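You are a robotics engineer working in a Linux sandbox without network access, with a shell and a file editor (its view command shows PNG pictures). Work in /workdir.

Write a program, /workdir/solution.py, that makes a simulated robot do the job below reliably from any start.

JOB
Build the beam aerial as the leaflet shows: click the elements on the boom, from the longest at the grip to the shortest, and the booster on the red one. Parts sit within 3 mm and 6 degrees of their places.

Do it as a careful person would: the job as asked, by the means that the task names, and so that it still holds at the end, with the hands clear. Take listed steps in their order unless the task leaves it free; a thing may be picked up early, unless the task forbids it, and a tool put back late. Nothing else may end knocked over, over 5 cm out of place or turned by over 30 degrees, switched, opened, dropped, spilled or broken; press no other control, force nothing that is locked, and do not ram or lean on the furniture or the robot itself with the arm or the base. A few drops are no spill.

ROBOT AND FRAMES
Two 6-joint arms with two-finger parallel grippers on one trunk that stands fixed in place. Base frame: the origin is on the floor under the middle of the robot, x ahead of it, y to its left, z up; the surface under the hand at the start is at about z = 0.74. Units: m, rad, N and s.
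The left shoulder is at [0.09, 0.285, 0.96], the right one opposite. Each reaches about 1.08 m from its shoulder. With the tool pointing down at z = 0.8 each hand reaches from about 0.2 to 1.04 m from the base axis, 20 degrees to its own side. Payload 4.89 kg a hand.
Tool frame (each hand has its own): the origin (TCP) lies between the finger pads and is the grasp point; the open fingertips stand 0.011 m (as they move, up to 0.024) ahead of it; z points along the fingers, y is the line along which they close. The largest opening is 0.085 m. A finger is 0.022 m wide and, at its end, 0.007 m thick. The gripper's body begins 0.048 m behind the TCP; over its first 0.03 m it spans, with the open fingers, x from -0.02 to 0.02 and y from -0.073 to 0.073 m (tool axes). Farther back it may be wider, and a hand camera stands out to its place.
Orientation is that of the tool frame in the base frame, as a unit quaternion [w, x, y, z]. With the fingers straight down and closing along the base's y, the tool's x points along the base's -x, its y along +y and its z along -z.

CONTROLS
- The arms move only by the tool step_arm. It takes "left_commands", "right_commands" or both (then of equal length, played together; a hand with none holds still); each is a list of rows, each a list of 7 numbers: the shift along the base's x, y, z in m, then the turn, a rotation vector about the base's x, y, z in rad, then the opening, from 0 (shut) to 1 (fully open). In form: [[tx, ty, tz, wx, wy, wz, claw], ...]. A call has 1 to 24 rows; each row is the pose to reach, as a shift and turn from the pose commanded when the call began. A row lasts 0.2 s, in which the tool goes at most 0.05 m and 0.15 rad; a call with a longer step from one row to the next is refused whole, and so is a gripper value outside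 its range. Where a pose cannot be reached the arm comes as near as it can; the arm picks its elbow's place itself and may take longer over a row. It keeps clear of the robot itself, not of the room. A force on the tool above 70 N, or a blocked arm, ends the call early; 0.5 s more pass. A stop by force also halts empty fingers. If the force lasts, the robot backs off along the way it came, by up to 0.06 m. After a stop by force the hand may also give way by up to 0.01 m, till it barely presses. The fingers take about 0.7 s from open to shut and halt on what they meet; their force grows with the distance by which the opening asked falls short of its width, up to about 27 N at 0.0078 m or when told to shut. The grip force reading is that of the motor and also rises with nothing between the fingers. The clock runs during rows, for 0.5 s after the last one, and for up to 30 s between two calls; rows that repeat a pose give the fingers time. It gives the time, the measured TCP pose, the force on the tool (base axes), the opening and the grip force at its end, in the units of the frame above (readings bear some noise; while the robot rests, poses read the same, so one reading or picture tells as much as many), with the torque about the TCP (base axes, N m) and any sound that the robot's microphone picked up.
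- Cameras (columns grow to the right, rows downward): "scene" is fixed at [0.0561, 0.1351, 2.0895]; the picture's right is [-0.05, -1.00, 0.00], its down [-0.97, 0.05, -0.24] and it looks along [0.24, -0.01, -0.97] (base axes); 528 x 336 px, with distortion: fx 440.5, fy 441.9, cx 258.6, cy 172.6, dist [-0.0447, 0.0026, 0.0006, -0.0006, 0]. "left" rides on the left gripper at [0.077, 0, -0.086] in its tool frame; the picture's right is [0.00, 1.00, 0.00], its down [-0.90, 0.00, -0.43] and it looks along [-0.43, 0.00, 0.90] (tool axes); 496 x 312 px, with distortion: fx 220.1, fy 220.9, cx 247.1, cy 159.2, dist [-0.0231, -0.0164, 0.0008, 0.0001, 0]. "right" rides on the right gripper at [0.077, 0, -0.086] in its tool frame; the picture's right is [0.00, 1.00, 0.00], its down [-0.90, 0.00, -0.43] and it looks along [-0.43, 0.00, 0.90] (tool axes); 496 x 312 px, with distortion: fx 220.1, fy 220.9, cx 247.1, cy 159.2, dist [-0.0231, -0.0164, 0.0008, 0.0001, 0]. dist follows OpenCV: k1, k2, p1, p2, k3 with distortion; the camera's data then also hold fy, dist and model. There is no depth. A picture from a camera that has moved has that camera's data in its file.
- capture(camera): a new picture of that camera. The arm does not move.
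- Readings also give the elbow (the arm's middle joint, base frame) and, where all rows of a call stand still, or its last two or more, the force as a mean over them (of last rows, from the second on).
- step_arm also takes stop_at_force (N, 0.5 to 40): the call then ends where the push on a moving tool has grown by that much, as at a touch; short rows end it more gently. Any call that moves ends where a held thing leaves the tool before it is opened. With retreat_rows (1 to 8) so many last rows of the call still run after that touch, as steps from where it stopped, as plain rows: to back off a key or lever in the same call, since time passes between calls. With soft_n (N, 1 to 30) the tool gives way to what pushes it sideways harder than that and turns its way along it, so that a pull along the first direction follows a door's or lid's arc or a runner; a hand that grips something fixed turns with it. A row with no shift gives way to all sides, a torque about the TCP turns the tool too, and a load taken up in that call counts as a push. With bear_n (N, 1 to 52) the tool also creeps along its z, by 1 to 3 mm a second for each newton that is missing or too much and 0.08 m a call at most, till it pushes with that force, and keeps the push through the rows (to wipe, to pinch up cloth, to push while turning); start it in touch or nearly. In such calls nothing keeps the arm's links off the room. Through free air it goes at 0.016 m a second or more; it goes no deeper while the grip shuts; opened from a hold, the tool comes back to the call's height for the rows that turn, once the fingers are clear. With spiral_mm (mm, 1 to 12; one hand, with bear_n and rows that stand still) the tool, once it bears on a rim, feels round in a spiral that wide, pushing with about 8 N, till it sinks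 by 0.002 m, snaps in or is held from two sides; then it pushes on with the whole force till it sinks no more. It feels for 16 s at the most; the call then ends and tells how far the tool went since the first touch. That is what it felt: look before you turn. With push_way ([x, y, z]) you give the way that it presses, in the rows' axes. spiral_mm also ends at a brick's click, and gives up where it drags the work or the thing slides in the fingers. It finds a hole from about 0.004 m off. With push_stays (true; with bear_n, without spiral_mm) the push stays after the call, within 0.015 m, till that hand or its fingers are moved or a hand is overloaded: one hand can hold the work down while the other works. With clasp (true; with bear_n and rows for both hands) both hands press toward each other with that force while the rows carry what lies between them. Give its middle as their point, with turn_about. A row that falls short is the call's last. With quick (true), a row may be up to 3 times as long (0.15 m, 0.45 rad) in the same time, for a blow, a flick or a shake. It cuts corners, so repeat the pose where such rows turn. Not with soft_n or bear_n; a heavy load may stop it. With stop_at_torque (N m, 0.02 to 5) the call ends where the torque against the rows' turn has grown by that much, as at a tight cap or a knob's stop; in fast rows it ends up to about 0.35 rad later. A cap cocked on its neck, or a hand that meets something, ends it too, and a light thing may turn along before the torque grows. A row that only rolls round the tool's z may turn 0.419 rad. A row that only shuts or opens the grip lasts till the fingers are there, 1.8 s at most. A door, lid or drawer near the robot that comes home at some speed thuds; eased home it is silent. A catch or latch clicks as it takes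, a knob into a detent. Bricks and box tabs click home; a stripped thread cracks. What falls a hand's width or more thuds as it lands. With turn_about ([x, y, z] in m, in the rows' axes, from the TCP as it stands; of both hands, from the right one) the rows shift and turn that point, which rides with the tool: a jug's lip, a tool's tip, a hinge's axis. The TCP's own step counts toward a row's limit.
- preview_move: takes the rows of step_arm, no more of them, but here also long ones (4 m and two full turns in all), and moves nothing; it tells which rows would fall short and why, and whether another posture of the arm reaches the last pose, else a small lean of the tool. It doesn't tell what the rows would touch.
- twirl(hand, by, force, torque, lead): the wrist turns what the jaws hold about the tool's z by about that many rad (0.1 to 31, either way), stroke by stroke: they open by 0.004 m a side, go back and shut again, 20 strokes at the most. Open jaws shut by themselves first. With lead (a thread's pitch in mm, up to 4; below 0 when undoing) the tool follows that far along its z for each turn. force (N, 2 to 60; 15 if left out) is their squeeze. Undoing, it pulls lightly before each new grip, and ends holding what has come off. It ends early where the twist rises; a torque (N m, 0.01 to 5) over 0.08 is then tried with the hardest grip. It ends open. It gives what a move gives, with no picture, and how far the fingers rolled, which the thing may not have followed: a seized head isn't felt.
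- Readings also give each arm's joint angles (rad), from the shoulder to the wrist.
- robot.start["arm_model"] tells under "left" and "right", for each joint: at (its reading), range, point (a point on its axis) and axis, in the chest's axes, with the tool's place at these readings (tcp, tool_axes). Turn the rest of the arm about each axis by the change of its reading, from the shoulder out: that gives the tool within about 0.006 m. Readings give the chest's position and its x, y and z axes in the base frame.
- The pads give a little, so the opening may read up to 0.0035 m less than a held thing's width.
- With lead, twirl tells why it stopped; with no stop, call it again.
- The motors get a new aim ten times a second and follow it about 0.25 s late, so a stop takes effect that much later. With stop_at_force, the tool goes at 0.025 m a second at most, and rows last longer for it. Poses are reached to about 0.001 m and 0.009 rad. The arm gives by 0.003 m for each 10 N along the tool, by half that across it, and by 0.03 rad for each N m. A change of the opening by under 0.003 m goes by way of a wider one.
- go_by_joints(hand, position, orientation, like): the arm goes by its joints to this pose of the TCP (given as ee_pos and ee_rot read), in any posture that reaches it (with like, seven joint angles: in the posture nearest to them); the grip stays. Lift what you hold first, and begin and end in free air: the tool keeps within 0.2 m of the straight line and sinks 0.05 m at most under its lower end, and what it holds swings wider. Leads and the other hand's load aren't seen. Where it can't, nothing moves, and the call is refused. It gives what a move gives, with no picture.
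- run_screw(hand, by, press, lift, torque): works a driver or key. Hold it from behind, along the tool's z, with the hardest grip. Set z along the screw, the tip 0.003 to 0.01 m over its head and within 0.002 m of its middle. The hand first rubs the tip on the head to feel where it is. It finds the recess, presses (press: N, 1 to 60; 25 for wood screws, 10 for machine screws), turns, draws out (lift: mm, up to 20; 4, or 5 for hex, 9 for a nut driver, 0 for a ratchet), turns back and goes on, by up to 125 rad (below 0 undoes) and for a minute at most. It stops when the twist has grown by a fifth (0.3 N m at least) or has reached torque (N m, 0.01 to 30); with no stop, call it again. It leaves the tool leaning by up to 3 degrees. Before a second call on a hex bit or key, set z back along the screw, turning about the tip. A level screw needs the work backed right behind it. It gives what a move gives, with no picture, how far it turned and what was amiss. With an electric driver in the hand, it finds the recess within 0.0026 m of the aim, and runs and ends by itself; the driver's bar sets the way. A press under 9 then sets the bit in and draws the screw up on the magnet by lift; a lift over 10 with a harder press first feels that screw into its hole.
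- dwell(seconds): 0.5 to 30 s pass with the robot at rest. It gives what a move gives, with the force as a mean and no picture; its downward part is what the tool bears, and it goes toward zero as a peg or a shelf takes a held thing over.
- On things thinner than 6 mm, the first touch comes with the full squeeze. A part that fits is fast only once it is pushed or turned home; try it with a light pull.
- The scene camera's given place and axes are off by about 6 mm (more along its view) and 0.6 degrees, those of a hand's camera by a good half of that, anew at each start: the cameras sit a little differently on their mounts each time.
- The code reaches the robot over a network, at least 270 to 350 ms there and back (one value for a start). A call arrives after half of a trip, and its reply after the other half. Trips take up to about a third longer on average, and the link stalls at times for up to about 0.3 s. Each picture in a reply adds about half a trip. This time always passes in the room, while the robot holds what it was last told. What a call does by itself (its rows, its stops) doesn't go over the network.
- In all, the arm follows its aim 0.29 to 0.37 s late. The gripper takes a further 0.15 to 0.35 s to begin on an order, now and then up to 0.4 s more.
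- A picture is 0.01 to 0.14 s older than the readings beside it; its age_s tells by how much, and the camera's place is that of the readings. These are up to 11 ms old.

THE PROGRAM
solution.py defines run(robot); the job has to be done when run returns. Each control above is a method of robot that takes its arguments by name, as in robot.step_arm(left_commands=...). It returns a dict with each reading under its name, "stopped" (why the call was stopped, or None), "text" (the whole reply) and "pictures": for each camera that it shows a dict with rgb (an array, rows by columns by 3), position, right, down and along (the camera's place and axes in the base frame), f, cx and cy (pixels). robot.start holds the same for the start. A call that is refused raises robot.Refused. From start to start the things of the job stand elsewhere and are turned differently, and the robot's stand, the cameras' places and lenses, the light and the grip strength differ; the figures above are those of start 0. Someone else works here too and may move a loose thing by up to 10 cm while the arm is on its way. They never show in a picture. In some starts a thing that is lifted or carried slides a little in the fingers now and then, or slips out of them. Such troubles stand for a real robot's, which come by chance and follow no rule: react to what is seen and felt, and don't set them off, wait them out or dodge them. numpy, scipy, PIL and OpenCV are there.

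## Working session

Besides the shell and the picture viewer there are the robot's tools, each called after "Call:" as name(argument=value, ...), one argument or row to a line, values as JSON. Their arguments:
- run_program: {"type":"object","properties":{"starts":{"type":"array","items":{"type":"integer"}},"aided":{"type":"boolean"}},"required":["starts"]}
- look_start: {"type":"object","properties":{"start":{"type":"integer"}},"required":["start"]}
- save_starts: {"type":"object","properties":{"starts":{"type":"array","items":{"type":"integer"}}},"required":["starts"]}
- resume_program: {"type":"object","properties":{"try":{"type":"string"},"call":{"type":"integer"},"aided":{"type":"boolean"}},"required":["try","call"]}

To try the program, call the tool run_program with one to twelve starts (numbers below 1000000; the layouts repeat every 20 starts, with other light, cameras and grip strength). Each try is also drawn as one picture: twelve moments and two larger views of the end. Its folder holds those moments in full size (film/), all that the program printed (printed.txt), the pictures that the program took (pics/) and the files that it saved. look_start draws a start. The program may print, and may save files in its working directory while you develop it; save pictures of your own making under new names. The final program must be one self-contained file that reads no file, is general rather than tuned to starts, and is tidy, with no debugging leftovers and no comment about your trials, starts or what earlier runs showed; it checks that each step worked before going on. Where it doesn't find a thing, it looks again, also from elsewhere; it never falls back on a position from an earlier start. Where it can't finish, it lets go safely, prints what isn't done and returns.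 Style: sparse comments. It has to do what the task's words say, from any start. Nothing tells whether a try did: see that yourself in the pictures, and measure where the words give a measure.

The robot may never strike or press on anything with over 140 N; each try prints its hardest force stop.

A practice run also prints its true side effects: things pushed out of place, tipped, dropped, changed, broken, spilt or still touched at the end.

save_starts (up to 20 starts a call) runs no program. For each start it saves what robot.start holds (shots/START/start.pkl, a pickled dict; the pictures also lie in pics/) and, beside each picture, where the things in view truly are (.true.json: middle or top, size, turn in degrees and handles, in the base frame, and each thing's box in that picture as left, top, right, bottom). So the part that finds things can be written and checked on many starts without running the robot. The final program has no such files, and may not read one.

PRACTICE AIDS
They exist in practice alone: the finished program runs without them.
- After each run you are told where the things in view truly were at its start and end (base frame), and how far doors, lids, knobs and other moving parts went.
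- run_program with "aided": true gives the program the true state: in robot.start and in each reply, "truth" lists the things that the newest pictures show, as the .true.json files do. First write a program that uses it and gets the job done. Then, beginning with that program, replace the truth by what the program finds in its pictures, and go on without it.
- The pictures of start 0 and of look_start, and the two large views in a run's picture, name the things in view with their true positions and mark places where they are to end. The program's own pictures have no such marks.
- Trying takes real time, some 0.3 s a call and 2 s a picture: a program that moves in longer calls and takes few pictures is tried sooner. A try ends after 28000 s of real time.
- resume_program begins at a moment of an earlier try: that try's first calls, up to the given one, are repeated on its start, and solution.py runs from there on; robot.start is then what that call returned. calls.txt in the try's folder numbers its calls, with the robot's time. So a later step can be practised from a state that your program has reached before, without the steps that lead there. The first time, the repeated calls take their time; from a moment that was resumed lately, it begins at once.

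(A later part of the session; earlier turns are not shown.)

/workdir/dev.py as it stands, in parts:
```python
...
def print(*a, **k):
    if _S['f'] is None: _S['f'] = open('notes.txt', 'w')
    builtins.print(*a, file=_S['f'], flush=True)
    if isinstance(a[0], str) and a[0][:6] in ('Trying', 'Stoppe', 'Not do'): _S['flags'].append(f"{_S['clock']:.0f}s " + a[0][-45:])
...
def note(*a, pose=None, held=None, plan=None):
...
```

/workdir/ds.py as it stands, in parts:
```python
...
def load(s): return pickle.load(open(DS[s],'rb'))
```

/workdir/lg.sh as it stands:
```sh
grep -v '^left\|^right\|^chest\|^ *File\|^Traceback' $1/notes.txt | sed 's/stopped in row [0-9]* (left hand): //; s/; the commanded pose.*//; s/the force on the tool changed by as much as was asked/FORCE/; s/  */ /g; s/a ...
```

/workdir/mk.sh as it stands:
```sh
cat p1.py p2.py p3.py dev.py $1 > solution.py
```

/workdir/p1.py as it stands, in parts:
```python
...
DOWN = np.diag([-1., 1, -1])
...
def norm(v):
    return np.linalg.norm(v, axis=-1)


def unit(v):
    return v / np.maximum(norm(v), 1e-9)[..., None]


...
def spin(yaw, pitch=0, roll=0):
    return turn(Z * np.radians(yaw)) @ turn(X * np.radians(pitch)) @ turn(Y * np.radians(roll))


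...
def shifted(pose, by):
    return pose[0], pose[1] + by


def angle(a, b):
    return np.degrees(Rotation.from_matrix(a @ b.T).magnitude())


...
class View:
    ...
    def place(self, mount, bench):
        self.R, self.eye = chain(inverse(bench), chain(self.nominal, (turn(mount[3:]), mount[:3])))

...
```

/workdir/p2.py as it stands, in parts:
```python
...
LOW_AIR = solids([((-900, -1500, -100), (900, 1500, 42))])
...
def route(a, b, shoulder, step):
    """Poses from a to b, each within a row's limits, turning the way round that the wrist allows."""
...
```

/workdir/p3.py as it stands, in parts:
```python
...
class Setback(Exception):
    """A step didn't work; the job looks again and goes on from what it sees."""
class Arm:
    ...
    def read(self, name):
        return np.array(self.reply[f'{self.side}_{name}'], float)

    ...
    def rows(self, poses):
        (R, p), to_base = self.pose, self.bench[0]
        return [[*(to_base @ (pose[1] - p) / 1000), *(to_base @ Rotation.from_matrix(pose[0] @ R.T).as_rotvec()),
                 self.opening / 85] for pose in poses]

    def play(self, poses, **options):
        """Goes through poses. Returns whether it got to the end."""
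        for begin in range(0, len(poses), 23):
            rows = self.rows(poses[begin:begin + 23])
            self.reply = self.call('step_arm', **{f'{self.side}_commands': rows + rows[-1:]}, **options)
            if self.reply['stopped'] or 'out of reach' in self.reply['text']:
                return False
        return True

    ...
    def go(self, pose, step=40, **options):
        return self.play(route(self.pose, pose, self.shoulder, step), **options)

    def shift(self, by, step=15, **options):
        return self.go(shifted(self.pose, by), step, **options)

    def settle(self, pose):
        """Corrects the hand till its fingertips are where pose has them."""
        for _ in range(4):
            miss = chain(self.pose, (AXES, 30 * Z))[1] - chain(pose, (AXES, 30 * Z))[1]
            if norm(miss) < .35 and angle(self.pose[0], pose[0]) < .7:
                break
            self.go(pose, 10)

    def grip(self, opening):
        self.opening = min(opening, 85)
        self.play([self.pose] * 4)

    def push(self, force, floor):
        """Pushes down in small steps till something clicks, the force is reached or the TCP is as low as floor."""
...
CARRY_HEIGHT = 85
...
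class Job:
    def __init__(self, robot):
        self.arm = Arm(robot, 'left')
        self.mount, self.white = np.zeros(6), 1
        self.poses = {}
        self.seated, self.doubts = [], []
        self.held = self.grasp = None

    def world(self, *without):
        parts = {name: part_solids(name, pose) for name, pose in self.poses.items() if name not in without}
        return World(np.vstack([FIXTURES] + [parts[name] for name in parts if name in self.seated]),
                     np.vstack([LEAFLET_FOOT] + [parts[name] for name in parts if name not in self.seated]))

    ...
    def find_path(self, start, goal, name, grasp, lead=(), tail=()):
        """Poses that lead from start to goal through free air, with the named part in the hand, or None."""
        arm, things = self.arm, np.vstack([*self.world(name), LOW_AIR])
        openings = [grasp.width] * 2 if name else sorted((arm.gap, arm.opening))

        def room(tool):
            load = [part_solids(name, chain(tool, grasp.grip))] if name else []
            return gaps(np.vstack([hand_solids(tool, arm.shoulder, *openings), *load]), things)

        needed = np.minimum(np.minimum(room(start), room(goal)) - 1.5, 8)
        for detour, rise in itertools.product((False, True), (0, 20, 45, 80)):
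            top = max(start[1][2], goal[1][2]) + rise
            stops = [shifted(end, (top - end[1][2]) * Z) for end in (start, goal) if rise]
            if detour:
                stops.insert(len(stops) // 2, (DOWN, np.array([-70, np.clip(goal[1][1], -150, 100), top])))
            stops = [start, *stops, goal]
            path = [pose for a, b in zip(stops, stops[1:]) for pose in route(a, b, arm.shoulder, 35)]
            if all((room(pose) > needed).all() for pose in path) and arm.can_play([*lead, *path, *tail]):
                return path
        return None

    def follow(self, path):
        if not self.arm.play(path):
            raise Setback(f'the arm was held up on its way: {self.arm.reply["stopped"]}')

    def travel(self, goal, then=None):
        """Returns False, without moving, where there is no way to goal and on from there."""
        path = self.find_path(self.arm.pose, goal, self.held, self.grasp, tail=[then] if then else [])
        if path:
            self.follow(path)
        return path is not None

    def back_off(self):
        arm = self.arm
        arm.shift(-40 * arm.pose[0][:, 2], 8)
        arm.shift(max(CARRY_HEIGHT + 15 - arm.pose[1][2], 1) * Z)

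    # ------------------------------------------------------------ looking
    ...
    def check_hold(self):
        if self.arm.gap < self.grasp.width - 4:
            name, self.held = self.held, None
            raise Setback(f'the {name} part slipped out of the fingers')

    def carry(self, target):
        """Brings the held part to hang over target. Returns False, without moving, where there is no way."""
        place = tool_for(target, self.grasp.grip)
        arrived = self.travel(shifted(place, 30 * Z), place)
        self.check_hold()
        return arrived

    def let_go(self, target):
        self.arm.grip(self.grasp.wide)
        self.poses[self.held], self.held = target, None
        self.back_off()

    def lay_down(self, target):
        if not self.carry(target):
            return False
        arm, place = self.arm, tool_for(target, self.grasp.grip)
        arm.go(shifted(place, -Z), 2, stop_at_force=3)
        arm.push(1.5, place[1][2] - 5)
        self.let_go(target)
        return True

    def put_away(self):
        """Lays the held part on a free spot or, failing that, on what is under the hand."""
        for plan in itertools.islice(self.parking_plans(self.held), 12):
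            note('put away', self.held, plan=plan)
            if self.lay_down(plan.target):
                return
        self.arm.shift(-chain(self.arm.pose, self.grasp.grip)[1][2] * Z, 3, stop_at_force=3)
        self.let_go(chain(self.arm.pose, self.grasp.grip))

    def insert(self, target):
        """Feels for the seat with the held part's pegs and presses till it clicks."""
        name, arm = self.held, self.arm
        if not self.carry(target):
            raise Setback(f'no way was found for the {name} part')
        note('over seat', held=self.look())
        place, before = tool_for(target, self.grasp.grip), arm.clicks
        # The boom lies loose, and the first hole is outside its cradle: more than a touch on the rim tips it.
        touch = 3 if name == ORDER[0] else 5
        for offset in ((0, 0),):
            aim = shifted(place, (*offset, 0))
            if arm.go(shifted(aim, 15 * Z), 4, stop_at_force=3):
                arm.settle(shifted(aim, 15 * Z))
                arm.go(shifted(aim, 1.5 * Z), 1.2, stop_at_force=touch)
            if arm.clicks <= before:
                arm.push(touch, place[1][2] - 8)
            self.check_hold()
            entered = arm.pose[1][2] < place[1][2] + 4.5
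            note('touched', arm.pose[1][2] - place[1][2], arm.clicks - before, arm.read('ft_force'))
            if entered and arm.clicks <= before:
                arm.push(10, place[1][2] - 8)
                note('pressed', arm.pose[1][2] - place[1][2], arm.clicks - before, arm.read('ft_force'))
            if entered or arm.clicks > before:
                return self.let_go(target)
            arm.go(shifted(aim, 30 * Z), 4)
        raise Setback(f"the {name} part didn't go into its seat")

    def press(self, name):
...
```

```bash
cd /workdir && cat p1.py
```

```text
"""Builds the beam aerial with the left arm and its hand camera.

Lengths are in mm. Poses are (rotation, position) pairs in the bench frame: its origin is on the table under
the middle of the boom, y points to the grip and the rack lies on the -x side. A part's own frame has its origin
in the middle of the face that it sits on, z up and y along its rod.
"""
import itertools
from collections import namedtuple

import cv2
import numpy as np
from scipy.optimize import least_squares
from scipy.spatial.transform import Rotation

X, Y, Z = AXES = np.eye(3)
ORIGIN = AXES, np.zeros(3)
DOWN = np.diag([-1., 1, -1])
ORDER = ['black', 'red', 'orange', 'yellow', 'green', 'blue', 'white', 'booster']
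LENGTH = dict(zip(ORDER, (126, 114, 106, 100, 94, 88, 82)))
BOOM_HOLES = np.array([(0, y, 38.4) for y in (122.4, 72.4, 20.4, -31.6, -83.6, -135.6, -187.6)])
RACK_HOLES = np.array([(-160, y, 21.4) for y in [153.4 - 52 * k for k in range(7)] + [-201.6, -215.6]])
BOOM = ((-8, -203, 23), (8, 203, 38.4))
RAIL = ((-167.5, -222, 0), (-152.5, 178, 21.4))
BOARDS = [((-28, -219, 0), (28, 224, 8)), ((-195, -241, 0), (-125, 197, 6))]

# Redness, greenness, log brightness; their spreads; slopes of red on bright, green on red, green on bright.
PAINTS = {
    'black': (-.02, -.012, 3.5, .06, .012, .45, 0, 0, 0),
    'red': (.52, -.26, 3.9, .12, .025, .5, .12, -.45, 0),
    'orange': (.41, -.047, 4.55, .08, .03, .45, -.21, -.07, .15),
    'yellow': (.39, .103, 4.33, .07, .022, .5, .03, .24, .09),
    'green': (-.03, .34, 4.05, .06, .11, .6, 0, 0, 0),
    'blue': (-.44, -.092, 4.34, .11, .025, .55, .07, .22, .07),
    'white': (0, 0, 4.95, .045, .012, .45, -.05, 0, 0),
    'booster': (-.03, 0, 4.35, .045, .012, .55, .03, 0, 0),
    'mat': (-.2, .009, 4.3, .035, .012, .6, .026, .04, .01),
    'wood': (.24, -.003, 4.1, .05, .014, .6, -.02, -.07, .034),
}
SURE_SCORE = 58
FINGER_OUTLINE = np.array([(250, 290), (217, 255), (157, 250), (97, 183), (77, 183), (68, 215), (87, 285),
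                           (87, 298), (0, 298), (0, 312), (250, 312)])


# ---------------------------------------------------------------- geometry

def first(items):
    return items[0]


def norm(v):
    return np.linalg.norm(v, axis=-1)


def unit(v):
    return v / np.maximum(norm(v), 1e-9)[..., None]


def dot(a, b):
    return np.einsum('...i,...i', a, b)


def cross(a, b):
    return a[..., [1, 2, 0]] * b[..., [2, 0, 1]] - a[..., [2, 0, 1]] * b[..., [1, 2, 0]]


def grid(*ranges):
    return np.stack(np.meshgrid(*ranges, indexing='ij'), -1).reshape(-1, len(ranges)).astype(float)


def turn(vector):
    return cv2.Rodrigues(np.asarray(vector, float))[0]


def spin(yaw, pitch=0, roll=0):
    return turn(Z * np.radians(yaw)) @ turn(X * np.radians(pitch)) @ turn(Y * np.radians(roll))


def chain(a, b):
    return a[0] @ b[0], a[0] @ b[1] + a[1]


def inverse(a):
    return a[0].T, -a[0].T @ a[1]


def shifted(pose, by):
    return pose[0], pose[1] + by


def angle(a, b):
    return np.degrees(Rotation.from_matrix(a @ b.T).magnitude())


def ray_spans(start, way, lo, hi):
    inv = (1 / np.where(abs(way) < 1e-9, 1e-9, way))[:, None]
    a, b = (lo - start[:, None]) * inv, (hi - start[:, None]) * inv
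    return np.minimum(a, b).max(2), np.maximum(a, b).min(2)


class Shape:
    """Boxes (low corner, high corner) and pins (foot, end, radius, painted), with sample points on their edges."""
    CORNER, SIDE, END = range(3)

    def __init__(self, boxes, pins):
        solids = list(boxes)
        for a, b, radius, _ in pins:
            pad = .75 * radius * np.equal(a, b)
            solids.append((np.minimum(a, b) - pad, np.maximum(a, b) + pad))
        self.lo, self.hi = np.array(solids, float).transpose(1, 0, 2)
        self.middle = (self.lo[0] + self.hi[0]) / 2
        rows = []
        for lo, hi in boxes:
            mid, half = np.add(hi, lo) / 2, np.subtract(hi, lo) / 2 - .8
            for i, s, t in itertools.product(range(3), (-1, 1), (-1, 1)):
                a, b, n = s * AXES[i - 1], t * AXES[i - 2], int(half[i] / 2 + .8)
                for u in (np.arange(n) + .5) / n * 2 - 1:
                    core = mid + (a + b + u * AXES[i]) * half
                    if not (self.holds(core + 1.5 * a) or self.holds(core + 1.5 * b)):
                        rows.append((core, AXES[i], a, b, .8, self.CORNER, True, 2 * half[i] / n))
        for a, b, radius, painted in pins:
            way = np.subtract(b, a)
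            n = int(norm(way) / 6 + 1.4)
            for u, side in grid((np.arange(n) + .5) / n, (-1, 1)):
                rows.append((a + u * way, side * unit(way), 0 * X, 0 * X, radius, self.SIDE, painted, norm(way) / n))
            if not self.holds(b + unit(way)):
                rows.append((b, unit(way), 0 * X, 0 * X, radius, self.END, painted, 2 * radius))
        (self.core, self.along, self.face_a, self.face_b,
         self.radius, self.kind, self.painted, self.length) = map(np.array, zip(*rows))

    def holds(self, point):
        return ((point > self.lo) & (point < self.hi)).all(1).any()

    def edges(self, eye):
        """The edge points seen from eye: place, outward way, whether inside the outline, painted, length."""
        view = unit(eye - self.core)
        a, b, slant = dot(self.face_a, view), dot(self.face_b, view), dot(self.along, view)
        corner = self.face_a + self.face_b
        out = unit(cross(self.along, view))
        out[dot(out, corner) < 0] *= -1
        end = self.kind == self.END
        out[end] = unit(self.along - slant[:, None] * view)[end]
        crease = np.minimum(a, b) > .15
        rim = out * np.where(end, abs(slant), 1)[:, None]
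        at = self.core + self.radius[:, None] * np.where(crease[:, None], corner * .707, rim)
        near, far = ray_spans(at + np.where(crease[:, None], corner * .6, out), view, self.lo, self.hi)
        hit = near < far
        shown = ~(hit & (far > 0)).any(1) & ((self.kind != self.CORNER) | crease | ((a > 0) != (b > 0)))
        size = self.length * np.where(end, 1, np.sqrt(1 - np.minimum(slant ** 2, 1)))
        return [column[shown] for column in (at, out, crease | hit.any(1), self.painted, size)]


def make_shape(name):
    if name == 'booster':
        return Shape([((-13.8, -18.8, 0), (13.8, 18.8, 22.4)), ((-12.6, -17.4, 20), (12.6, 17.4, 24.2))],
                     [((x, 0, 0), (x, 0, -8.7), 1.8, False) for x in (-7, 7)])
    x, y, z = (12, 14, 20.1) if name == 'red' else (8.9, 12.9, 15.7)
    end = LENGTH[name] / 2 - .4
    boxes = [((-x, -y, 0), (x, y, z)), ((-8.2, 8.2, -7.1), (8.2, 12.7, 1)), ((-8.2, -12.7, -7.1), (8.2, -8.2, 1))]
    pins = [((0, 0, 0), (0, 0, -10.3), 2.4, False)]
    for s in (-1, 1):
        pins += [((0, s * y, 6), (0, s * (end - 10), 6), 2.85, True),
                 ((0, s * (end - 10), 6), (0, s * end, 6), 2.35, False)]
    return Shape(boxes, pins)


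SHAPES = {name: make_shape(name) for name in ORDER}


# ---------------------------------------------------------------- pictures

def sample(image, uv):
    flat = np.clip(uv, -9, 9999).astype(np.float32).reshape(-1, uv.shape[-2], 2)
    return cv2.remap(image, flat, None, cv2.INTER_LINEAR).reshape(uv.shape[:-1] + image.shape[2:])


class View:
    """A picture with its camera's pose. mount corrects the camera's seat, bench is the frame to work in."""

    def __init__(self, picture, mount=np.zeros(6), bench=ORIGIN, white=1, fingers_open=True):
        self.picture = picture
        self.rgb = cv2.GaussianBlur(picture['rgb'].astype(np.float32), (0, 0), .6) / np.float32(white)
        u, _, vt = np.linalg.svd(np.array([picture['right'], picture['down'], picture['along']]).T)
        self.nominal = u @ vt, np.array(picture['position']) * 1000
        self.place(mount, bench)
        self.free = np.pad(np.ones(np.subtract(self.rgb.shape[:2], 6), np.uint8), 3)
        if fingers_open:
            for side in (-1, 1):
                cv2.fillPoly(self.free, [(FINGER_OUTLINE * (side, 1) + (picture['cx'], 0)).astype(np.int32)], 0)
        self.black = np.percentile(self.rgb[::2, ::2].mean(2), .5)
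        self.paint_cache = None, None

    def place(self, mount, bench):
        self.R, self.eye = chain(inverse(bench), chain(self.nominal, (turn(mount[3:]), mount[:3])))

    def project(self, points):
        q = (points - self.eye) @ self.R
        depth = np.maximum(q[..., 2], 1e-3)
        x, y = np.clip(q[..., 0] / depth, -1.5, 1.5), np.clip(q[..., 1] / depth, -1.1, 1.1)
        r = x * x + y * y
        k1, k2, p1, p2, k3 = self.picture['dist']
        g = 1 + r * (k1 + r * (k2 + r * k3))
        u, v = x * g + 2 * p1 * x * y + p2 * (r + 2 * x * x), y * g + p1 * (r + 2 * y * y) + 2 * p2 * x * y
        return np.stack([u * self.picture['f'] + self.picture['cx'], v * self.picture['fy'] + self.picture['cy']], -1)

    def sees(self, points):
        return sample(self.free, self.project(points)) > 0

    def cover(self, lo, hi):
        """The pixels that show a box."""
        mask = np.zeros_like(self.free)
        steps = np.linspace(lo[1], hi[1], 9)
        for ends in zip(steps, steps[1:]):
            corners = self.project(grid((lo[0], hi[0]), ends, (lo[2], hi[2])))
            cv2.fillConvexPoly(mask, cv2.convexHull(corners.round().astype(np.int32)), 1)
        return mask

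    def tones(self):
        r, g, b = cv2.split(np.maximum(self.rgb - .7 * self.black, 1))
        total = r + g + b
        return (r - b) / total, (g - (r + b) / 2) / total, np.log(total / 3)

    def paint(self, name):
        """The picture with a fourth channel: how likely each pixel has the named part's paint."""
        if self.paint_cache[0] != name:
            red, green, bright = self.tones()
            odds = []
            for r, g, b, sr, sg, sb, rb, gr, gb in (PAINTS[name], PAINTS['mat'], PAINTS['wood']):
                r, g, b = red - r, green - g, bright - b
                miss = ((r - rb * b) / sr) ** 2 + ((g - gr * r - gb * b) / sg) ** 2 + (b / sb) ** 2
                odds.append((1 + miss / 12) ** -6)
            fits = np.exp(-np.maximum(abs(bright - PAINTS[name][2]) / PAINTS[name][5] - 1.3, 0) ** 2 / 2)
            self.paint_cache = name, np.dstack([self.rgb, fits * odds[0] / (sum(odds) + .02)]).astype(np.float32)
        return self.paint_cache[1]

    def holes(self):
        """Centres of small dark round spots."""
        grey = self.rgb.mean(2)
        around = cv2.morphologyEx(grey, cv2.MORPH_CLOSE, cv2.getStructuringElement(cv2.MORPH_ELLIPSE, (19, 19)))
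        _, _, stats, centres = cv2.connectedComponentsWithStats((grey < around * .7).astype(np.uint8))
        w, h, area = stats[:, 2:].T
        ok = (area > 8) & (area < 220) & (area > .6 * w * h) & (np.maximum(w, h) <= 2 * np.minimum(w, h))
        return centres[ok & (sample(self.free, centres) > 0)]


# ---------------------------------------------------------------- the bench

def find_bench(view, table_z):
    """Matches the pattern of the two wooden boards. Returns the match's quality and the bench frame."""
    cell, reach = 5, 55
    xs, ys = np.arange(0, 1100, cell), np.arange(-700, 900, cell)
    uv = view.project(grid(xs, ys, [table_z + 8]).reshape(len(xs), len(ys), 3))
    seen = sample(view.free, uv) > 0
    red = sample(view.tones()[0], uv)
    red = np.where(seen, red - np.median(red[seen]), 0).astype(np.float32)
    cells = grid(*[np.arange(-reach, reach + 1) * cell] * 2, [1])
    best = []
    for yaw in range(0, 360, 3):
        local = cells @ spin(yaw) - 90 * X
        wood = sum(((local > lo) & (local < hi)).all(1) for lo, hi in BOARDS) * (abs(local[:, 0] - 5) > 12)
        area = (abs(local + 90 * X) < (135, 250, 2)).all(1)
        pattern = (area * (wood - wood[area].mean())).astype(np.float32).reshape(2 * reach + 1, -1)
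        match = cv2.filter2D(red, -1, pattern / abs(pattern).sum() * 2)
        i, j = np.unravel_index(match.argmax(), match.shape)
        best.append((match[i, j], yaw, i, j))
    quality, yaw, i, j = max(best)
    return quality, (spin(yaw), np.array([xs[i], ys[j], table_z]) + spin(yaw) @ X * 90)


def calibrate(views, bench):
    """Fits the camera's seat and the bench frame to the holes of boom and rack. None if they don't match."""
    holes = np.vstack([BOOM_HOLES, RACK_HOLES])
    spots = [view.holes() for view in views]

    def unpack(x):
        return x[:6], (turn(Z * x[9]) @ bench[0], bench[1] + x[6:9])

    def misses(x, pairs):
        errors = [x[:6] / (40, 40, 40, .08, .08, .08)]
        for view, (which, uv) in zip(views, pairs):
            view.place(*unpack(x))
            errors.append((view.project(holes[which]) - uv).ravel())
        return np.concatenate(errors)

    def matches(x, tolerance):
        pairs = []
        for view, uv in zip(views, spots):
            view.place(*unpack(x))
            gap = norm(view.project(holes)[:, None] - np.vstack([uv, [9999, 0]]))
            which = gap.min(1) < tolerance * np.minimum(1, view.picture['f'] / norm(holes - view.eye))
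            pairs.append((which, uv[gap.argmin(1)[which]]))
        return pairs

    guesses = np.pad(grid(range(-16, 17, 4), range(-32, 33, 4)) @ bench[0][:2, :2].T, ((0, 0), (6, 2)))
    x = max(guesses, key=lambda x: sum(len(uv) for _, uv in matches(x, 7)))
    for tolerance in (12, 6, 3, 1.5):
        pairs = matches(x, tolerance)
        x = least_squares(misses, x, args=(pairs,), loss='cauchy', f_scale=tolerance / 6,
                          x_scale=[1, 1, 1, .005, .005, .005, 1, 1, 1, .005]).x
    found = np.array([which for which, _ in pairs])
    if found[:, :7].sum() < 14 or (found.sum(1) > 2).sum() < 5:
        return None
    return unpack(x)


def white_balance(views):
    strip = grid((-4, 4), range(-190, 140, 3), [39])
    greys = np.vstack([sample(view.rgb, view.project(strip))[view.sees(strip)] for view in views])
    greys = greys[greys.sum(1) > np.median(greys.sum(1))]
    return np.median(greys / greys.mean(1)[:, None], 0)


# ---------------------------------------------------------------- finding parts

def visible_edges(view, name, pose, screens):
    R, p = pose
    at, out, *rest = SHAPES[name].edges((view.eye - p) @ R)
    at, out = at @ R.T + p, out @ R.T
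    ok = view.sees(at)
    if screens:
        near, far = ray_spans(at, unit(view.eye - at), *np.array(screens).transpose(1, 0, 2))
        ok &= ~((near < far) & (near > .5) & (near < norm(view.eye - p))).any(1)
    return [column[ok] for column in (at, out, *rest)]


def paint_match(inside, outside, inner, painted):
    body = (.25 + .75 * inside) * np.where(inner, .6 + .4 * outside, 1 - .5 * outside)
    return np.where(painted, body, .8 - .4 * inside)


def measure(view, name, pose, reach, screens):
    """Looks across each model edge for the picture's edge, up to reach pixels away."""
    at, out, inner, painted, size = visible_edges(view, name, pose, screens)
    if not len(at):
        return None
    uv = view.project(at)
    step = view.project(at + out) - uv
    offsets = np.arange(-reach - 1.5, reach + 1.6, .5)
    line = sample(view.paint(name), uv[:, None] + unit(step)[:, None] * offsets[:, None])
    slope = norm(line[:, 3:-1, :3] - line[:, 1:-3, :3])
    left, mid, right = slope[:, :-2], slope[:, 1:-1], slope[:, 2:]
    peak = (mid >= left) & (mid > right)
    shift = peak * (offsets[3:-3] + .25 * (left - right) / np.minimum(left - 2 * mid + right, -1e-3))
    faint = 2.5 + .05 * (line[:, 3:-3, :3].mean(2) - view.black).clip(0, 100)
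    worth = peak * mid / (mid + faint) * paint_match(line[:, :-6, 3], line[:, 6:, 3], inner[:, None], painted[:, None])
    best = np.arange(len(at)), (worth * np.exp(-(shift / reach) ** 2)).argmax(1)
    return np.c_[out, cross(at - pose[1], out)] * norm(step)[:, None], shift[best], worth[best], size, inner


def fit(views, name, pose, reaches=(4, 3, 2, 1.5), screens=(BOOM, RAIL), freedom=np.eye(6)):
    """Moves pose, within the given ways of motion, onto the pictures' edges. Returns a score and the pose."""
    stiffness = np.diag([.2] * 3 + [40] * 3)
    for reach in reaches:
        found = [m for m in (measure(view, name, pose, reach, screens) for view in views) if m]
        if not found:
            return 0, pose
        jacobian, shift, worth, size, inner = map(np.concatenate, zip(*found))
        miss = shift
        for _ in range(4):
            weighted = jacobian.T * (worth * size / 4 / (1 + (4 * miss / reach) ** 2))
            move = freedom.T @ np.linalg.solve(freedom @ (weighted @ jacobian + stiffness) @ freedom.T,
                                               freedom @ weighted @ shift)
            miss = shift - jacobian @ move
        pose = turn(move[3:]) @ pose[0], pose[1] + move[:3]
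    support = size @ (worth * np.exp(-(miss / .9) ** 2) - np.where(inner, .08, .16))
    return support / len(found), pose


def support(view, name, pose):
    """The share of the outline that one picture confirms, or None if too little of it is in view."""
    found = measure(view, name, pose, 2, (BOOM, RAIL))
    if found is None or found[3].sum() < 90:
        return None
    _, shift, worth, size, inner = found
    return np.average(worth * np.exp(-(shift / 1.3) ** 2), weights=size * np.where(inner, .3, 1))


def best_views(views, point, count):
    """The nearest views that show point from different sides."""
    around = point + grid((-25, 25), (-25, 25), [0])
    views = [view for view in views if view.sees(point[None])[0]]
    chosen = []

    def merit(view):
        alike = max([unit(view.eye - point) @ unit(other.eye - point) for other in chosen], default=0)
        return (.3 + view.sees(around).mean()) * (1.4 - alike ** 4) / norm(view.eye - point)

    while views and len(chosen) < count:
        chosen.append(max(views, key=merit))
        views.remove(chosen[-1])
    return chosen


def likely_spots(views, name, count):
    """Places where the views agree on a patch of the part's paint with edges on four sides of it."""
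    xs, ys = np.arange(-320, 120, 2.5), np.arange(-450, 460, 2.5)
    near, far = (4.5, 9) if name == 'booster' else (3, 6.5)
    ways = np.array([spin(yaw)[:2, 0] for yaw in range(0, 180, 15)], np.float32)
    cells = grid(range(-10, 11), range(-10, 11)).reshape(21, 21, 2)
    spots = []
    for z, xs in ((17, xs), (28, xs), (39, xs), (56, xs[abs(xs) < 80])):
        points = grid(xs, ys, [z]).reshape(len(xs), len(ys), 3)
        edges, paint, weight = 0, 0, 1e-5
        for view in views:
            uv = view.project(points)
            flat = sample(view.paint(name), uv)
            slope = np.stack([cv2.Sobel(flat[..., :3], -1, *order) / 8 for order in ((0, 1), (1, 0))], -1)
            slope = np.take_along_axis(slope, dot(slope, slope).argmax(2)[..., None, None], 2)[:, :, 0]
            strength = norm(slope)[..., None]
            w = np.float32(cv2.erode(sample(view.free, uv), np.ones((3, 3))) / norm(points - view.eye) ** 2)
            edges = edges + w[..., None] * (unit(slope) @ ways.T) ** 8 * strength / (strength + 6)
            paint = paint + w * flat[..., 3] * (sample(view.cover(*BOOM), uv) == 0)
            weight = weight + w
        sides = []
        for way, edge in zip(ways, np.moveaxis(edges, 2, 0) / weight):
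            bar = (cells @ way > near) & (cells @ way < far) & (abs(cells @ (way[1], -way[0])) < near)
            sides.append(np.prod([cv2.filter2D(edge, -1, k / bar.sum()).clip(0) for k in (bar, bar[::-1, ::-1])], 0))
        framed = np.max(np.multiply(sides[:6], sides[6:]), 0) ** .25
        merit = framed * cv2.blur(paint / weight, (int(2 * near),) * 2) ** 2
        peaks = merit == cv2.dilate(merit, np.ones((7, 7)))
        spots += zip(merit[peaks], points[peaks] - 9 * Z)
    chosen = []
    for _, point in sorted(spots, key=first, reverse=True)[:200]:
        if len(chosen) < count and all(norm((point - other)[:2]) > 16 for other in chosen):
            chosen.append(point)
    return chosen


def rough_poses(views, name, spot):
    """Tries resting attitudes and small shifts about spot. Returns the most promising poses with a merit."""
    if name == 'booster':
        rests = [(180, 0, 0), (360, 26, 0), (360, 0, 90), (360, 90, 0), (180, 0, 180)]
        attitudes = [spin(yaw, pitch, roll) for span, pitch, roll in rests for yaw in range(0, span, 15)]
    else:
        attitudes = [spin(yaw, pitch) for yaw in range(0, 180, 6) for pitch in (-16, 0, 16)]
    shifts = grid((-4, 0, 4), (-4, 0, 4), range(-12, 11, 4))
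    tried = []
    for R in attitudes:
        pose, merit = (R, spot - R @ SHAPES[name].middle), np.zeros(len(shifts))
        for view in views:
            at, out, inner, painted, size = visible_edges(view, name, pose, ())
            if inner.all():
                continue
            at, out, painted, size = (column[~inner] for column in (at, out, painted, size))
            uv = view.project(at)
            across = view.project(at + 2 * out) - uv
            uv = uv + np.tensordot(shifts, view.project(at + AXES[:, None]) - uv, 1)
            inside, outside = sample(view.paint(name), uv - across), sample(view.paint(name), uv + across)
            contrast = norm(inside[..., :3] - outside[..., :3])
            merit += (contrast / (contrast + 20) * paint_match(inside[..., 3], outside[..., 3], False, painted) - .15) @ size
        tried.append((merit.max() / len(views), (R, pose[1] + shifts[merit.argmax()])))
    return sorted(tried, key=first, reverse=True)[:4 if name == 'booster' else 2]


def alternatives(name, pose):
    """The pose, and the other ways up that look much like it."""
    R, p = pose
    pivot = SHAPES[name].middle if name == 'booster' else 6 * Z
    rolls = (0, 90, 180, 270) if name == 'booster' else range(0, 360, 45)
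    turns = [spin(0, 0, roll) for roll in rolls] + ([spin(0, 180, 0)] if name == 'booster' else [])
    return [(R @ T, p + R @ (pivot - T @ pivot)) for T in turns]


def best_fit(views, name, poses):
    rough = sorted((fit(views, name, pose, (5, 3, 2)) for pose in poses), key=first, reverse=True)
    return max((fit(views, name, pose, (3, 2, 1.5)) for _, pose in rough[:4]), key=first)


def centre(name, pose):
    return pose[1] + pose[0] @ SHAPES[name].middle


def seats(name):
    """A part's place on the aerial, either way round."""
    place = BOOM_HOLES[1] + 20.1 * Z if name == 'booster' else BOOM_HOLES[ORDER.index(name)]
    return [(spin(yaw), place) for yaw in (-90, 90)]


def on_seat(name, pose, slack=1):
    return any(norm(pose[1] - p) < 2.5 * slack and angle(pose[0], R) < 5 * slack for R, p in seats(name))


def fit_on_seat(views, name):
    seat = seats(name)[0]
    return fit(best_views(views, seat[1], 4), name, seat)


def fit_at(views, name, spot):
    _, pose = best_fit(views, name, [pose for _, pose in rough_poses(views[:3], name, spot)])
    return best_fit(views, name, alternatives(name, pose))


def search(views, name, taken):
    """Looks for a part on its seat, and anywhere on the bench but at the taken places. Returns a score and a pose."""
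    best = fit_on_seat(views, name)
    for spot in likely_spots(views, name, 9):
        chosen = best_views(views, spot, 4)
        if best[0] < SURE_SCORE and len(chosen) > 1 and all(norm((spot - other)[:2]) > 12 for other in taken):
            best = max(best, fit_at(chosen, name, spot), key=first)
    return best
```

```bash
cd /workdir; ls runs; sh lg.sh runs/016_start58 | tail -30
```

```text
002_start0
003_start0
004_start0
005_start1
006_start20
006_start25
006_start26
006_start31
007_start2
008_start24
008_start27
008_start28
008_start30
008_start32
008_start34
008_start35
008_start38
008_start39
009_start7
010_start10
010_start14
010_start5
011_start14
012_start14
013_start3
014_start3
015_start40
015_start44
015_start46
015_start47
015_start48
015_start51
016_start41
016_start42
016_start49
016_start52
016_start53
016_start55
016_start56
016_start58
016_start59
016_start60
016_start67
016_start71
017_start59
[549s p62] on seat green 93 [ 0. -83. 38.] [90 0 1] ERR [-0.2 0.2 -1.2] 1
[560s p65] inspect blue 81 [0.53 0.48 0.52] [-94. -94. 10.] [84 0 0] ERR [-0.2 0.3 -0.2] 0
[560s p65] seat blue cost 0.0 w 17.8 12.0 lean 0 0 to [ 0. -136. 38.] [90 0 0] out [ 0. 0. 40.]
[566s p66] hover 0.55
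[579s p67] gripped 18.2 17.8 [-94. -94. 10.] [84 0 0] ERR [-0.2 0.5 -1.2] 1
[586s p68] over seat [ -0. -137. 68.] [90 0 0] ERR [-0.8 -0. -1.3] -1
 . step_arm ['heard: snap'] None
[601s p68] touched -0.09 1 [-2.5 -2.3 1.7]
[617s p71] on seat blue 106 [ 0. -135. 38.] [90 0 1] ERR [-0.2 0.5 -0.9] 1
[628s p74] inspect white 94 [0.47 0.65 0.6 ] [-220. 73. 8.] [70 0 91] ERR [-0.6 0. -0.3] 1
[628s p74] aside white cost 3.4 w 25.8 12.0 lean 21 23 to [-85. 60. 9.] [180 0 90] out [ 0. 0. 40.]
[636s p75] hover 0.67
[654s p76] gripped 26.1 25.8 [-220. 73. 9.] [70 0 92] ERR [ 0.5 0. -0.1] 2
[686s p79] inspect white 106 [0.62 0.52 0.61] [-85. 60. 9.] [180 1 93] ERR [-0.6 -0.1 -0.4] 3
[686s p79] seat white cost 4.8 w 25.8 12.0 lean 48 45 to [ 0. -188. 38.] [90 0 0] out [ 0. 0. 40.]
[691s p80] hover 0.52
[709s p81] gripped 26.0 25.8 [-85. 60. 9.] [180 1 93] ERR [-0.5 -0.4 -0.4] 3
[720s p82] over seat [ 0. -190. 69.] [90 0 0] ERR [-0.6 0.9 0.2] -3
 . step_arm ['heard: snap'] None
[731s p82] touched 1.09 1 [-3.4 4. 3.8]
[748s p85] on seat white 96 [ 0. -188. 38.] [89 0 0] ERR [-0.5 -0.5 -0.9] 0
[759s p88] inspect booster 86 [0.54 0.49 0.51] [-174. -257. 8.] [27 24 -1] ERR [-0.6 -0.6 0. ] -2
[759s p88] seat booster cost 0.7 w 27.6 12.0 lean 24 0 to [ 0. 72. 58.] [90 0 0] out [ 0. 0. 40.]
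[765s p89] hover 0.53
[783s p90] gripped 28.4 27.6 [-175. -257. 8.] [27 24 -1] ERR [-0.1 0.1 -0. ] -2
 . step_arm [] the held thing left the tool
Trying again: the arm was held up on its way: the held thing left the tool
[790s p90] put away booster cost 0.0 w 27.6 12.0 lean False 0 to [ -85. -100. 9.] [60 0 0] out False
Stopped: the booster part slipped out of the fingers.
Not done: booster.
```

```bash
cd /workdir && grep -h 'preview_move' runs/01[56]_*/notes.txt | sed 's/(row [0-9]*//; s/[0-9]\.[0-9]*//g' | cut -c1-150 | sort | uniq -c | sort -rn | head -20; grep -c preview_move runs/01[56]_*/notes.txt | tr '\n' ' '; python3 - <<'E'
import pickle
s=pickle.load(open('shots/0/start.pkl','rb'))
print(s['arm_model']['left']['range'])
E
```

```text
      5     . preview_move [': joint 6 at its end (1 is at the shoulder); short by  m and  rad; no cle'] None
      5     . preview_move [': joint 6 at its end (1 is at the shoulder); short by  m and  rad; anothe'] None
      4     . preview_move [": the arm would meet the robot's body; short by  m and  rad; another post"] None
      3     . preview_move [": the arm would meet the robot's body; short by  m and  rad; no clear pos"] None
      3     . preview_move [": the arm would meet the robot's body; short by  m and  rad; another posture"] None
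      1     . preview_move [': joint 6 at its end (1 is at the shoulder); short by  m and  rad; another'] None
      1     . preview_move [": the arm would meet the robot's body; short by  m and  rad; no clear post"] None
      1     . preview_move [": the arm would meet the robot's body; short by  m and  rad; another postu"] None
runs/016_start41/notes.txt:0 runs/016_start42/notes.txt:0 runs/016_start49/notes.txt:3 runs/016_start52/notes.txt:2 runs/016_start53/notes.txt:1 runs/016_start55/notes.txt:0 runs/016_start56/notes.txt:0 runs/016_start58/notes.txt:0 runs/016_start59/notes.txt:4 runs/016_start60/notes.txt:8 runs/016_start67/notes.txt:5 runs/016_start71/notes.txt:0 [[-2.96706, 2.96706], [-1.65806, 1.95477], [0.0, 0.0], [0.03491, 2.86234], [-1.15192, 4.76475], [-2.96706, 2.96706], [-3.05433, 3.05433]]
```

```bash
cd /workdir && sh lg.sh runs/016_start60 | grep -n -B6 -A6 'put away' | head -50; cat t_plan.py | head -60
```

```text
22-[220s p28] inspect red 101 [0.41 0.54 0.52] [-84. 179. 12.] [-30 0 89] ERR [ 0.6 -0.3 -0. ] -1
23-[220s p28] seat red cost 5.9 w 28.0 12.0 lean 29 60 to [ 0. 72. 38.] [90 0 0] out [ 0. 0. 40.]
24-[225s p29] hover 0.51
25-[244s p30] gripped 27.9 28.0 [-84. 180. 12.] [-30 0 89] ERR [-0.1 0.2 0.1] -1
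26- . preview_move ['(row 13: joint 6 at its end (1 is at the shoulder); short by 0.005 m and 2.88 rad; another'] None
27-Trying again: no way was found for the red part.
28:[249s p30] put away red cost 1.4 w 28.0 12.0 lean False 30 to [-85. 180. 12.] [-30 0 90] out False
29-[282s p33] inspect red 101 [0.53 0.48 0.46] [-84. 179. 11.] [-30 0 88] ERR [ 0.1 -0.3 -0.7] -2
30-[282s p33] seat red cost 5.8 w 28.0 12.0 lean 28 60 to [ 0. 72. 38.] [90 0 0] out [ 0. 0. 40.]
31- . preview_move ['(row 13: joint 6 at its end (1 is at the shoulder); short by 0.002 m and 1.344 rad; anothe'] None
32-[282s p33] seat red cost 7.9 w 28.0 12.0 lean 28 60 to [ 0. 72. 38.] [-90 0 0] out [ 0. 0. 40.]
33-[282s p33] aside red cost 3.2 w 28.0 12.0 lean 21 23 to [-85. -20. 12.] [-30 0 90] out [ 0. 0. 40.]
34-[294s p34] hover 0.59
import os;os.environ['OMP_NUM_THREADS']=os.environ['OPENBLAS_NUM_THREADS']='1'
from solution import *
import solution,pickle,time,sys
L=pickle.load(open('lab.pkl','rb'));C2=pickle.load(open('cal2.pkl','rb'))
class Rb: start=pickle.load(open('shots/0/start.pkl','rb'))
def job(s):
    j=Job(Rb);j.arm.bench=C2[s][1];j.poses={n:chain(inverse(j.arm.bench),L[s][n]) for n in ORDER};o=[];t=time.time()
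    for n in ORDER:
        P=j.seat_plans(n,j.poses[n],j.world(n))
        f=lambda p:f"{p.cost:.1f} w{p.grasp.width:.0f} {lean(tool_for(j.poses[n],p.grasp.grip)):.0f}/{lean(tool_for(p.target,p.grasp.grip)):.0f}"
        x=f(P[0]) if P else '-'
        if not P or P[0].cost>GOOD_PLAN:
            p=next(j.aside_plans(n),None);x+=' ASIDE '+(f(p)+str(p.target[1].round()) if p else 'none')
        if not P or P[0].cost>2.5: o.append(f'{n[:3]} {x}')
        j.poses[n]=seats(n)[0];j.seated.append(n)
    print(s,' | '.join(o),round(time.time()-t),flush=True)
if __name__=='__main__':
    from multiprocessing import Pool
    Pool(2).map(job,sorted(L),1)
```

```bash
cd /workdir && cat > x4.py <<'E'

def run(robot):
    arm = Arm(robot, 'left')
    p = np.array([520., 250, 1050])
    arm.go((spin(140) @ DOWN, p))
    print(arm.read('joint angles'))
    poses = route(arm.pose, (spin(-130, 20) @ DOWN, p), arm.shoulder, 35)
    print(len(poses))
    rows = arm.rows(poses[::-1][::len(poses) // 24 + 1][::-1])
    print(np.round(rows, 2)[:, 3:6].tolist())
    print(robot.preview_move(left_commands=rows)['text'][:400])
    last = np.zeros(3)
    for r in rows:
        v = np.array(r[3:6]); w = v - 2 * np.pi * unit(v)
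        last = v if norm(v - last) < norm(w - last) else w
        r[3:6] = last.tolist()
    print(np.round(rows, 2)[:, 3:6].tolist())
    print(robot.preview_move(left_commands=rows)['text'][:400])
E
cat p1.py p2.py p3.py x4.py > solution.py
```

```text
(no output)
```

Call:
run_program(
  starts=[0],
  aided=true,
)

```text
start 0: the program ran to its end; ended at 5 s after 3 calls; force stops 0; side effects: none; picture: runs/018_start0/film.png
truly, at the start (base frame, m): black element middle [0.38, 0.058, 0.764], turned -91.0 degrees; red element middle [0.33, 0.249, 0.755], turned -180.0 degrees; orange element middle [0.314, -0.062, 0.753], turned -53.0 degrees; yellow element middle [0.404, 0.325, 0.753], turned 134.0 degrees; green element middle [0.321, 0.077, 0.753], turned -115.0 degrees; blue element middle [0.332, 0.039, 0.754], turned -35.0 degrees; white element middle [0.471, 0.194, 0.753], turned 162.0 degrees; signal booster middle [0.443, -0.138, 0.757], turned 58.0 degrees; aerial boom middle [0.54, 0.113, 0.771], turned -90.0 degrees; leaflet middle [0.705, 0.237, 0.873], turned -82.0 degrees; green plug middle [0.504, -0.3, 0.746], turned -90.0 degrees; green plug middle [0.504, -0.352, 0.746], turned -90.0 degrees; green lead middle [0.38, -0.326, 0.743]
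truly, at the end (base frame, m): black element middle [0.38, 0.058, 0.764], turned -91.0 degrees; red element middle [0.33, 0.249, 0.755], turned -180.0 degrees; orange element middle [0.314, -0.062, 0.753], turned -53.0 degrees; yellow element middle [0.404, 0.325, 0.753], turned 134.0 degrees; green element middle [0.321, 0.077, 0.753], turned -115.0 degrees; blue element middle [0.332, 0.039, 0.754], turned -35.0 degrees; white element middle [0.471, 0.194, 0.753], turned 162.0 degrees; signal booster middle [0.443, -0.138, 0.757], turned 58.0 degrees; leaflet middle [0.705, 0.237, 0.873], turned -82.0 degrees; aerial boom middle [0.54, 0.113, 0.771], turned -90.0 degrees; green plug middle [0.504, -0.3, 0.746], turned -90.0 degrees; green plug middle [0.504, -0.352, 0.746], turned -90.0 degrees; green lead middle [0.38, -0.326, 0.743]
[ 0.08  -0.021  0.     1.827  1.806  1.573  2.525]
34
[[-0.01, 0.02, -0.28], [-0.02, 0.03, -0.55], [-0.03, 0.06, -0.83], [-0.03, 0.08, -1.11], [-0.02, 0.11, -1.38], [-0.01, 0.14, -1.66], [0.02, 0.17, -1.94], [0.05, 0.2, -2.21], [0.09, 0.23, -2.49], [0.14, 0.25, -2.76], [0.21, 0.28, -3.03], [-0.26, -0.26, 2.94], [-0.29, -0.22, 2.66], [-0.32, -0.18, 2.38], [-0.35, -0.14, 2.11], [-0.37, -0.09, 1.83], [-0.39, -0.04, 1.55]]
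left hand would fall short: row 12, 13, 14, 15, 16, 17 (row 12: joint 6 at its end (1 is at the shoulder); short by 0.002 m and 2.374 rad; another posture of the arm reaches the last pose)
[[-0.01, 0.02, -0.28], [-0.02, 0.03, -0.55], [-0.03, 0.06, -0.83], [-0.03, 0.08, -1.11], [-0.02, 0.11, -1.38], [-0.01, 0.14, -1.66], [0.02, 0.17, -1.94], [0.05, 0.2, -2.21], [0.09, 0.23, -2.49], [0.14, 0.25, -2.76], [0.21, 0.28, -3.03], [0.29, 0.29, -3.3], [0.39, 0.3, -3.57], [0.52, 0.29, -3.83], [0.68, 0.26, -4.08], [0.88, 0.21, -4.32], [1.13, 0.11, -4.54]]
every row is in reach
```

```bash
cd /workdir && python3 - <<'E'
s=open('p3.py').read()
def rep(a,b):
    global s
    assert s.count(a)==1,(s.count(a),a)
    s=s.replace(a,b)
rep('''        (R, p), to_base = self.pose, self.bench[0]
        return [[*(to_base @ (pose[1] - p) / 1000), *(to_base @ Rotation.from_matrix(pose[0] @ R.T).as_rotvec()),
                 self.opening / 85] for pose in poses]
''','''        """Commands for poses. Their turns go on past half a circle without a jump."""
        (R, p), to_base = self.pose, self.bench[0]
        rows, turned = [], np.zeros(3)
        for pose in poses:
            short = Rotation.from_matrix(pose[0] @ R.T).as_rotvec()
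            turned = min(short, short - 2 * np.pi * unit(short), key=lambda way: norm(way - turned))
            rows.append([*(to_base @ (pose[1] - p) / 1000), *(to_base @ turned), self.opening / 85])
        return rows
''')
rep('''        for begin in range(0, len(poses), 23):
            rows = self.rows(poses[begin:begin + 23])''','''        for begin in range(0, len(poses), 22):
            rows = self.rows(poses[begin:begin + 22])''')
rep('''        self.seated, self.doubts = [], []
''','''        self.seated, self.doubts, self.barred = [], [], []
''')
rep('''        arm, things = self.arm, np.vstack([*self.world(name), LOW_AIR])
''','''        if any(norm(goal[1] - p) < 30 and angle(goal[0], R) < 15 for R, p in self.barred):
            return None
        arm, things = self.arm, np.vstack([*self.world(name), LOW_AIR])
''')
rep('''        if not self.arm.play(path):
            raise Setback(f'the arm was held up on its way: {self.arm.reply["stopped"]}')
''','''        arrived = self.arm.play(path)
        self.check_hold()
        if not arrived:
            self.barred.append(path[-1])
            raise Setback('the arm was held up on its way')
''')
rep('''    def back_off(self):
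        arm = self.arm
        arm.shift(-40 * arm.pose[0][:, 2], 8)
        arm.shift(max(CARRY_HEIGHT + 15 - arm.pose[1][2], 1) * Z)
''','''    def rise(self):
        self.arm.shift(max(CARRY_HEIGHT + 15 - self.arm.pose[1][2], 1) * Z)

    def back_off(self):
        self.arm.shift(-40 * self.arm.pose[0][:, 2], 8)
        self.rise()
''')
rep('''        if self.arm.gap < self.grasp.width - 4:
            name, self.held = self.held, None
            raise Setback(f'the {name} part slipped out of the fingers')
''','''        """A part that has slipped counts as held as long as anything is left between the fingers."""
        arm, name = self.arm, self.held
        if name and (abs(arm.gap - self.grasp.width) > 4 or 'left the tool' in str(arm.reply['stopped'])):
            arm.grip(0)
            self.rise()
            self.held = name if arm.gap > 2.5 else None
            self.grasp = self.grasp._replace(width=arm.gap, wide=arm.gap + 12)
            raise Setback(f'the {name} part slipped')
''')
rep('''        arrived = self.travel(shifted(place, 30 * Z), place)
        self.check_hold()
        return arrived
''','''        return self.travel(shifted(place, 30 * Z), place)
''')
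rep('''        arm.go(shifted(place, -Z), 2, stop_at_force=3)
        arm.push(1.5, place[1][2] - 5)
''','''        arm.go(shifted(place, -Z), 2, stop_at_force=3)
        self.check_hold()
        arm.push(1.5, place[1][2] - 5)
''')
rep('''            if self.lay_down(plan.target):
                return
        self.arm.shift(''','''            with contextlib.suppress(Setback):
                self.lay_down(plan.target)
            if not self.held:
                return
        self.arm.shift(''')
rep('''        for offset in ((0, 0),):
            aim = shifted(place, (*offset, 0))
            if arm.go(shifted(aim, 15 * Z), 4, stop_at_force=3):
                arm.settle(shifted(aim, 15 * Z))
                arm.go(shifted(aim, 1.5 * Z), 1.2, stop_at_force=touch)
            if arm.clicks <= before:
                arm.push(touch, place[1][2] - 8)
            self.check_hold()
            entered = arm.pose[1][2] < place[1][2] + 4.5
            note('touched', arm.pose[1][2] - place[1][2], arm.clicks - before, arm.read('ft_force'))
            if entered and arm.clicks <= before:
                arm.push(10, place[1][2] - 8)
                note('pressed', arm.pose[1][2] - place[1][2], arm.clicks - before, arm.read('ft_force'))
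            if entered or arm.clicks > before:
                return self.let_go(target)
            arm.go(shifted(aim, 30 * Z), 4)
        raise Setback(f"the {name} part didn't go into its seat")
''','''        if arm.go(shifted(place, 15 * Z), 4, stop_at_force=3):
            arm.settle(shifted(place, 15 * Z))
            arm.go(shifted(place, 1.5 * Z), 1.2, stop_at_force=touch)
        self.check_hold()
        if arm.clicks <= before:
            arm.push(touch, place[1][2] - 8)
        note('touched', arm.pose[1][2] - place[1][2], arm.clicks - before, arm.read('ft_force'))
        if arm.clicks <= before:
            if arm.pose[1][2] > place[1][2] + 4.5:
                arm.go(shifted(place, 30 * Z), 4)
                raise Setback(f"the {name} part didn't go into its seat")
            arm.push(10, place[1][2] - 8)
            note('pressed', arm.pose[1][2] - place[1][2], arm.clicks - before, arm.read('ft_force'))
        self.let_go(target)
''')
open('p3.py','w').write(s)
s=open('p1.py').read()
rep('import itertools\n','import contextlib\nimport itertools\n')
open('p1.py','w').write(s)
E
sh mk.sh; sed -i 's/aside_plans/parking_plans/' t_plan.py; timeout 550 python3 t_plan.py 2>&1 | cut -c1-220
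```

```text
(no output)
```

```bash
cd /workdir && time (timeout 500 python3 t_plan.py > e.txt 2>&1); cat e.txt | cut -c1-220; cat notes.txt 2>/dev/null | cut -c1-220
```

```text
20 red - ASIDE 3.8 w28 26/23[-85. 180.  12.] | g25 blu 5.2 w26 46/45 | boo 4.8 w38 46/45 11
27 gre - ASIDE 5.3 w26 39/52[-85. 180.   9.] 17
30 yel - ASIDE 5.6 w26 54/38[-85. -20.   9.] 21
34 boo 5.0 w38 38/52 12
38 red 5.6 w28 44/45 | whi - ASIDE 3.4 w26 21/23[-85.  60.   9.] 13
 9.] 15
31 yel - ASIDE 3.0 w26 7/23[-85. 180.   9.] | gre 6.2 w26 42/60 12
32 red 6.8 w28 30/60 | blu - ASIDE 3.5 w26 24/23[-85. -20.   9.] 12
35 gre - ASIDE 3.2 w26 18/23[-85. -20.   9.] | whi 3.2 w18 23/23 14
39 yel - ASIDE 3.4 w26 16/15[-85. 140.   9.] | gre - ASIDE 3.3 w26 25/23[ -85. -100.    9.] | blu - ASIDE 4.5 w26 45/45[ -85. -140.    9.] 13
real	1m36.371s
user	3m2.229s
sys	0m0.260s
```

```bash
cd /workdir && rm -f notes.txt && sh mk.sh
```

```text
(no output)
```

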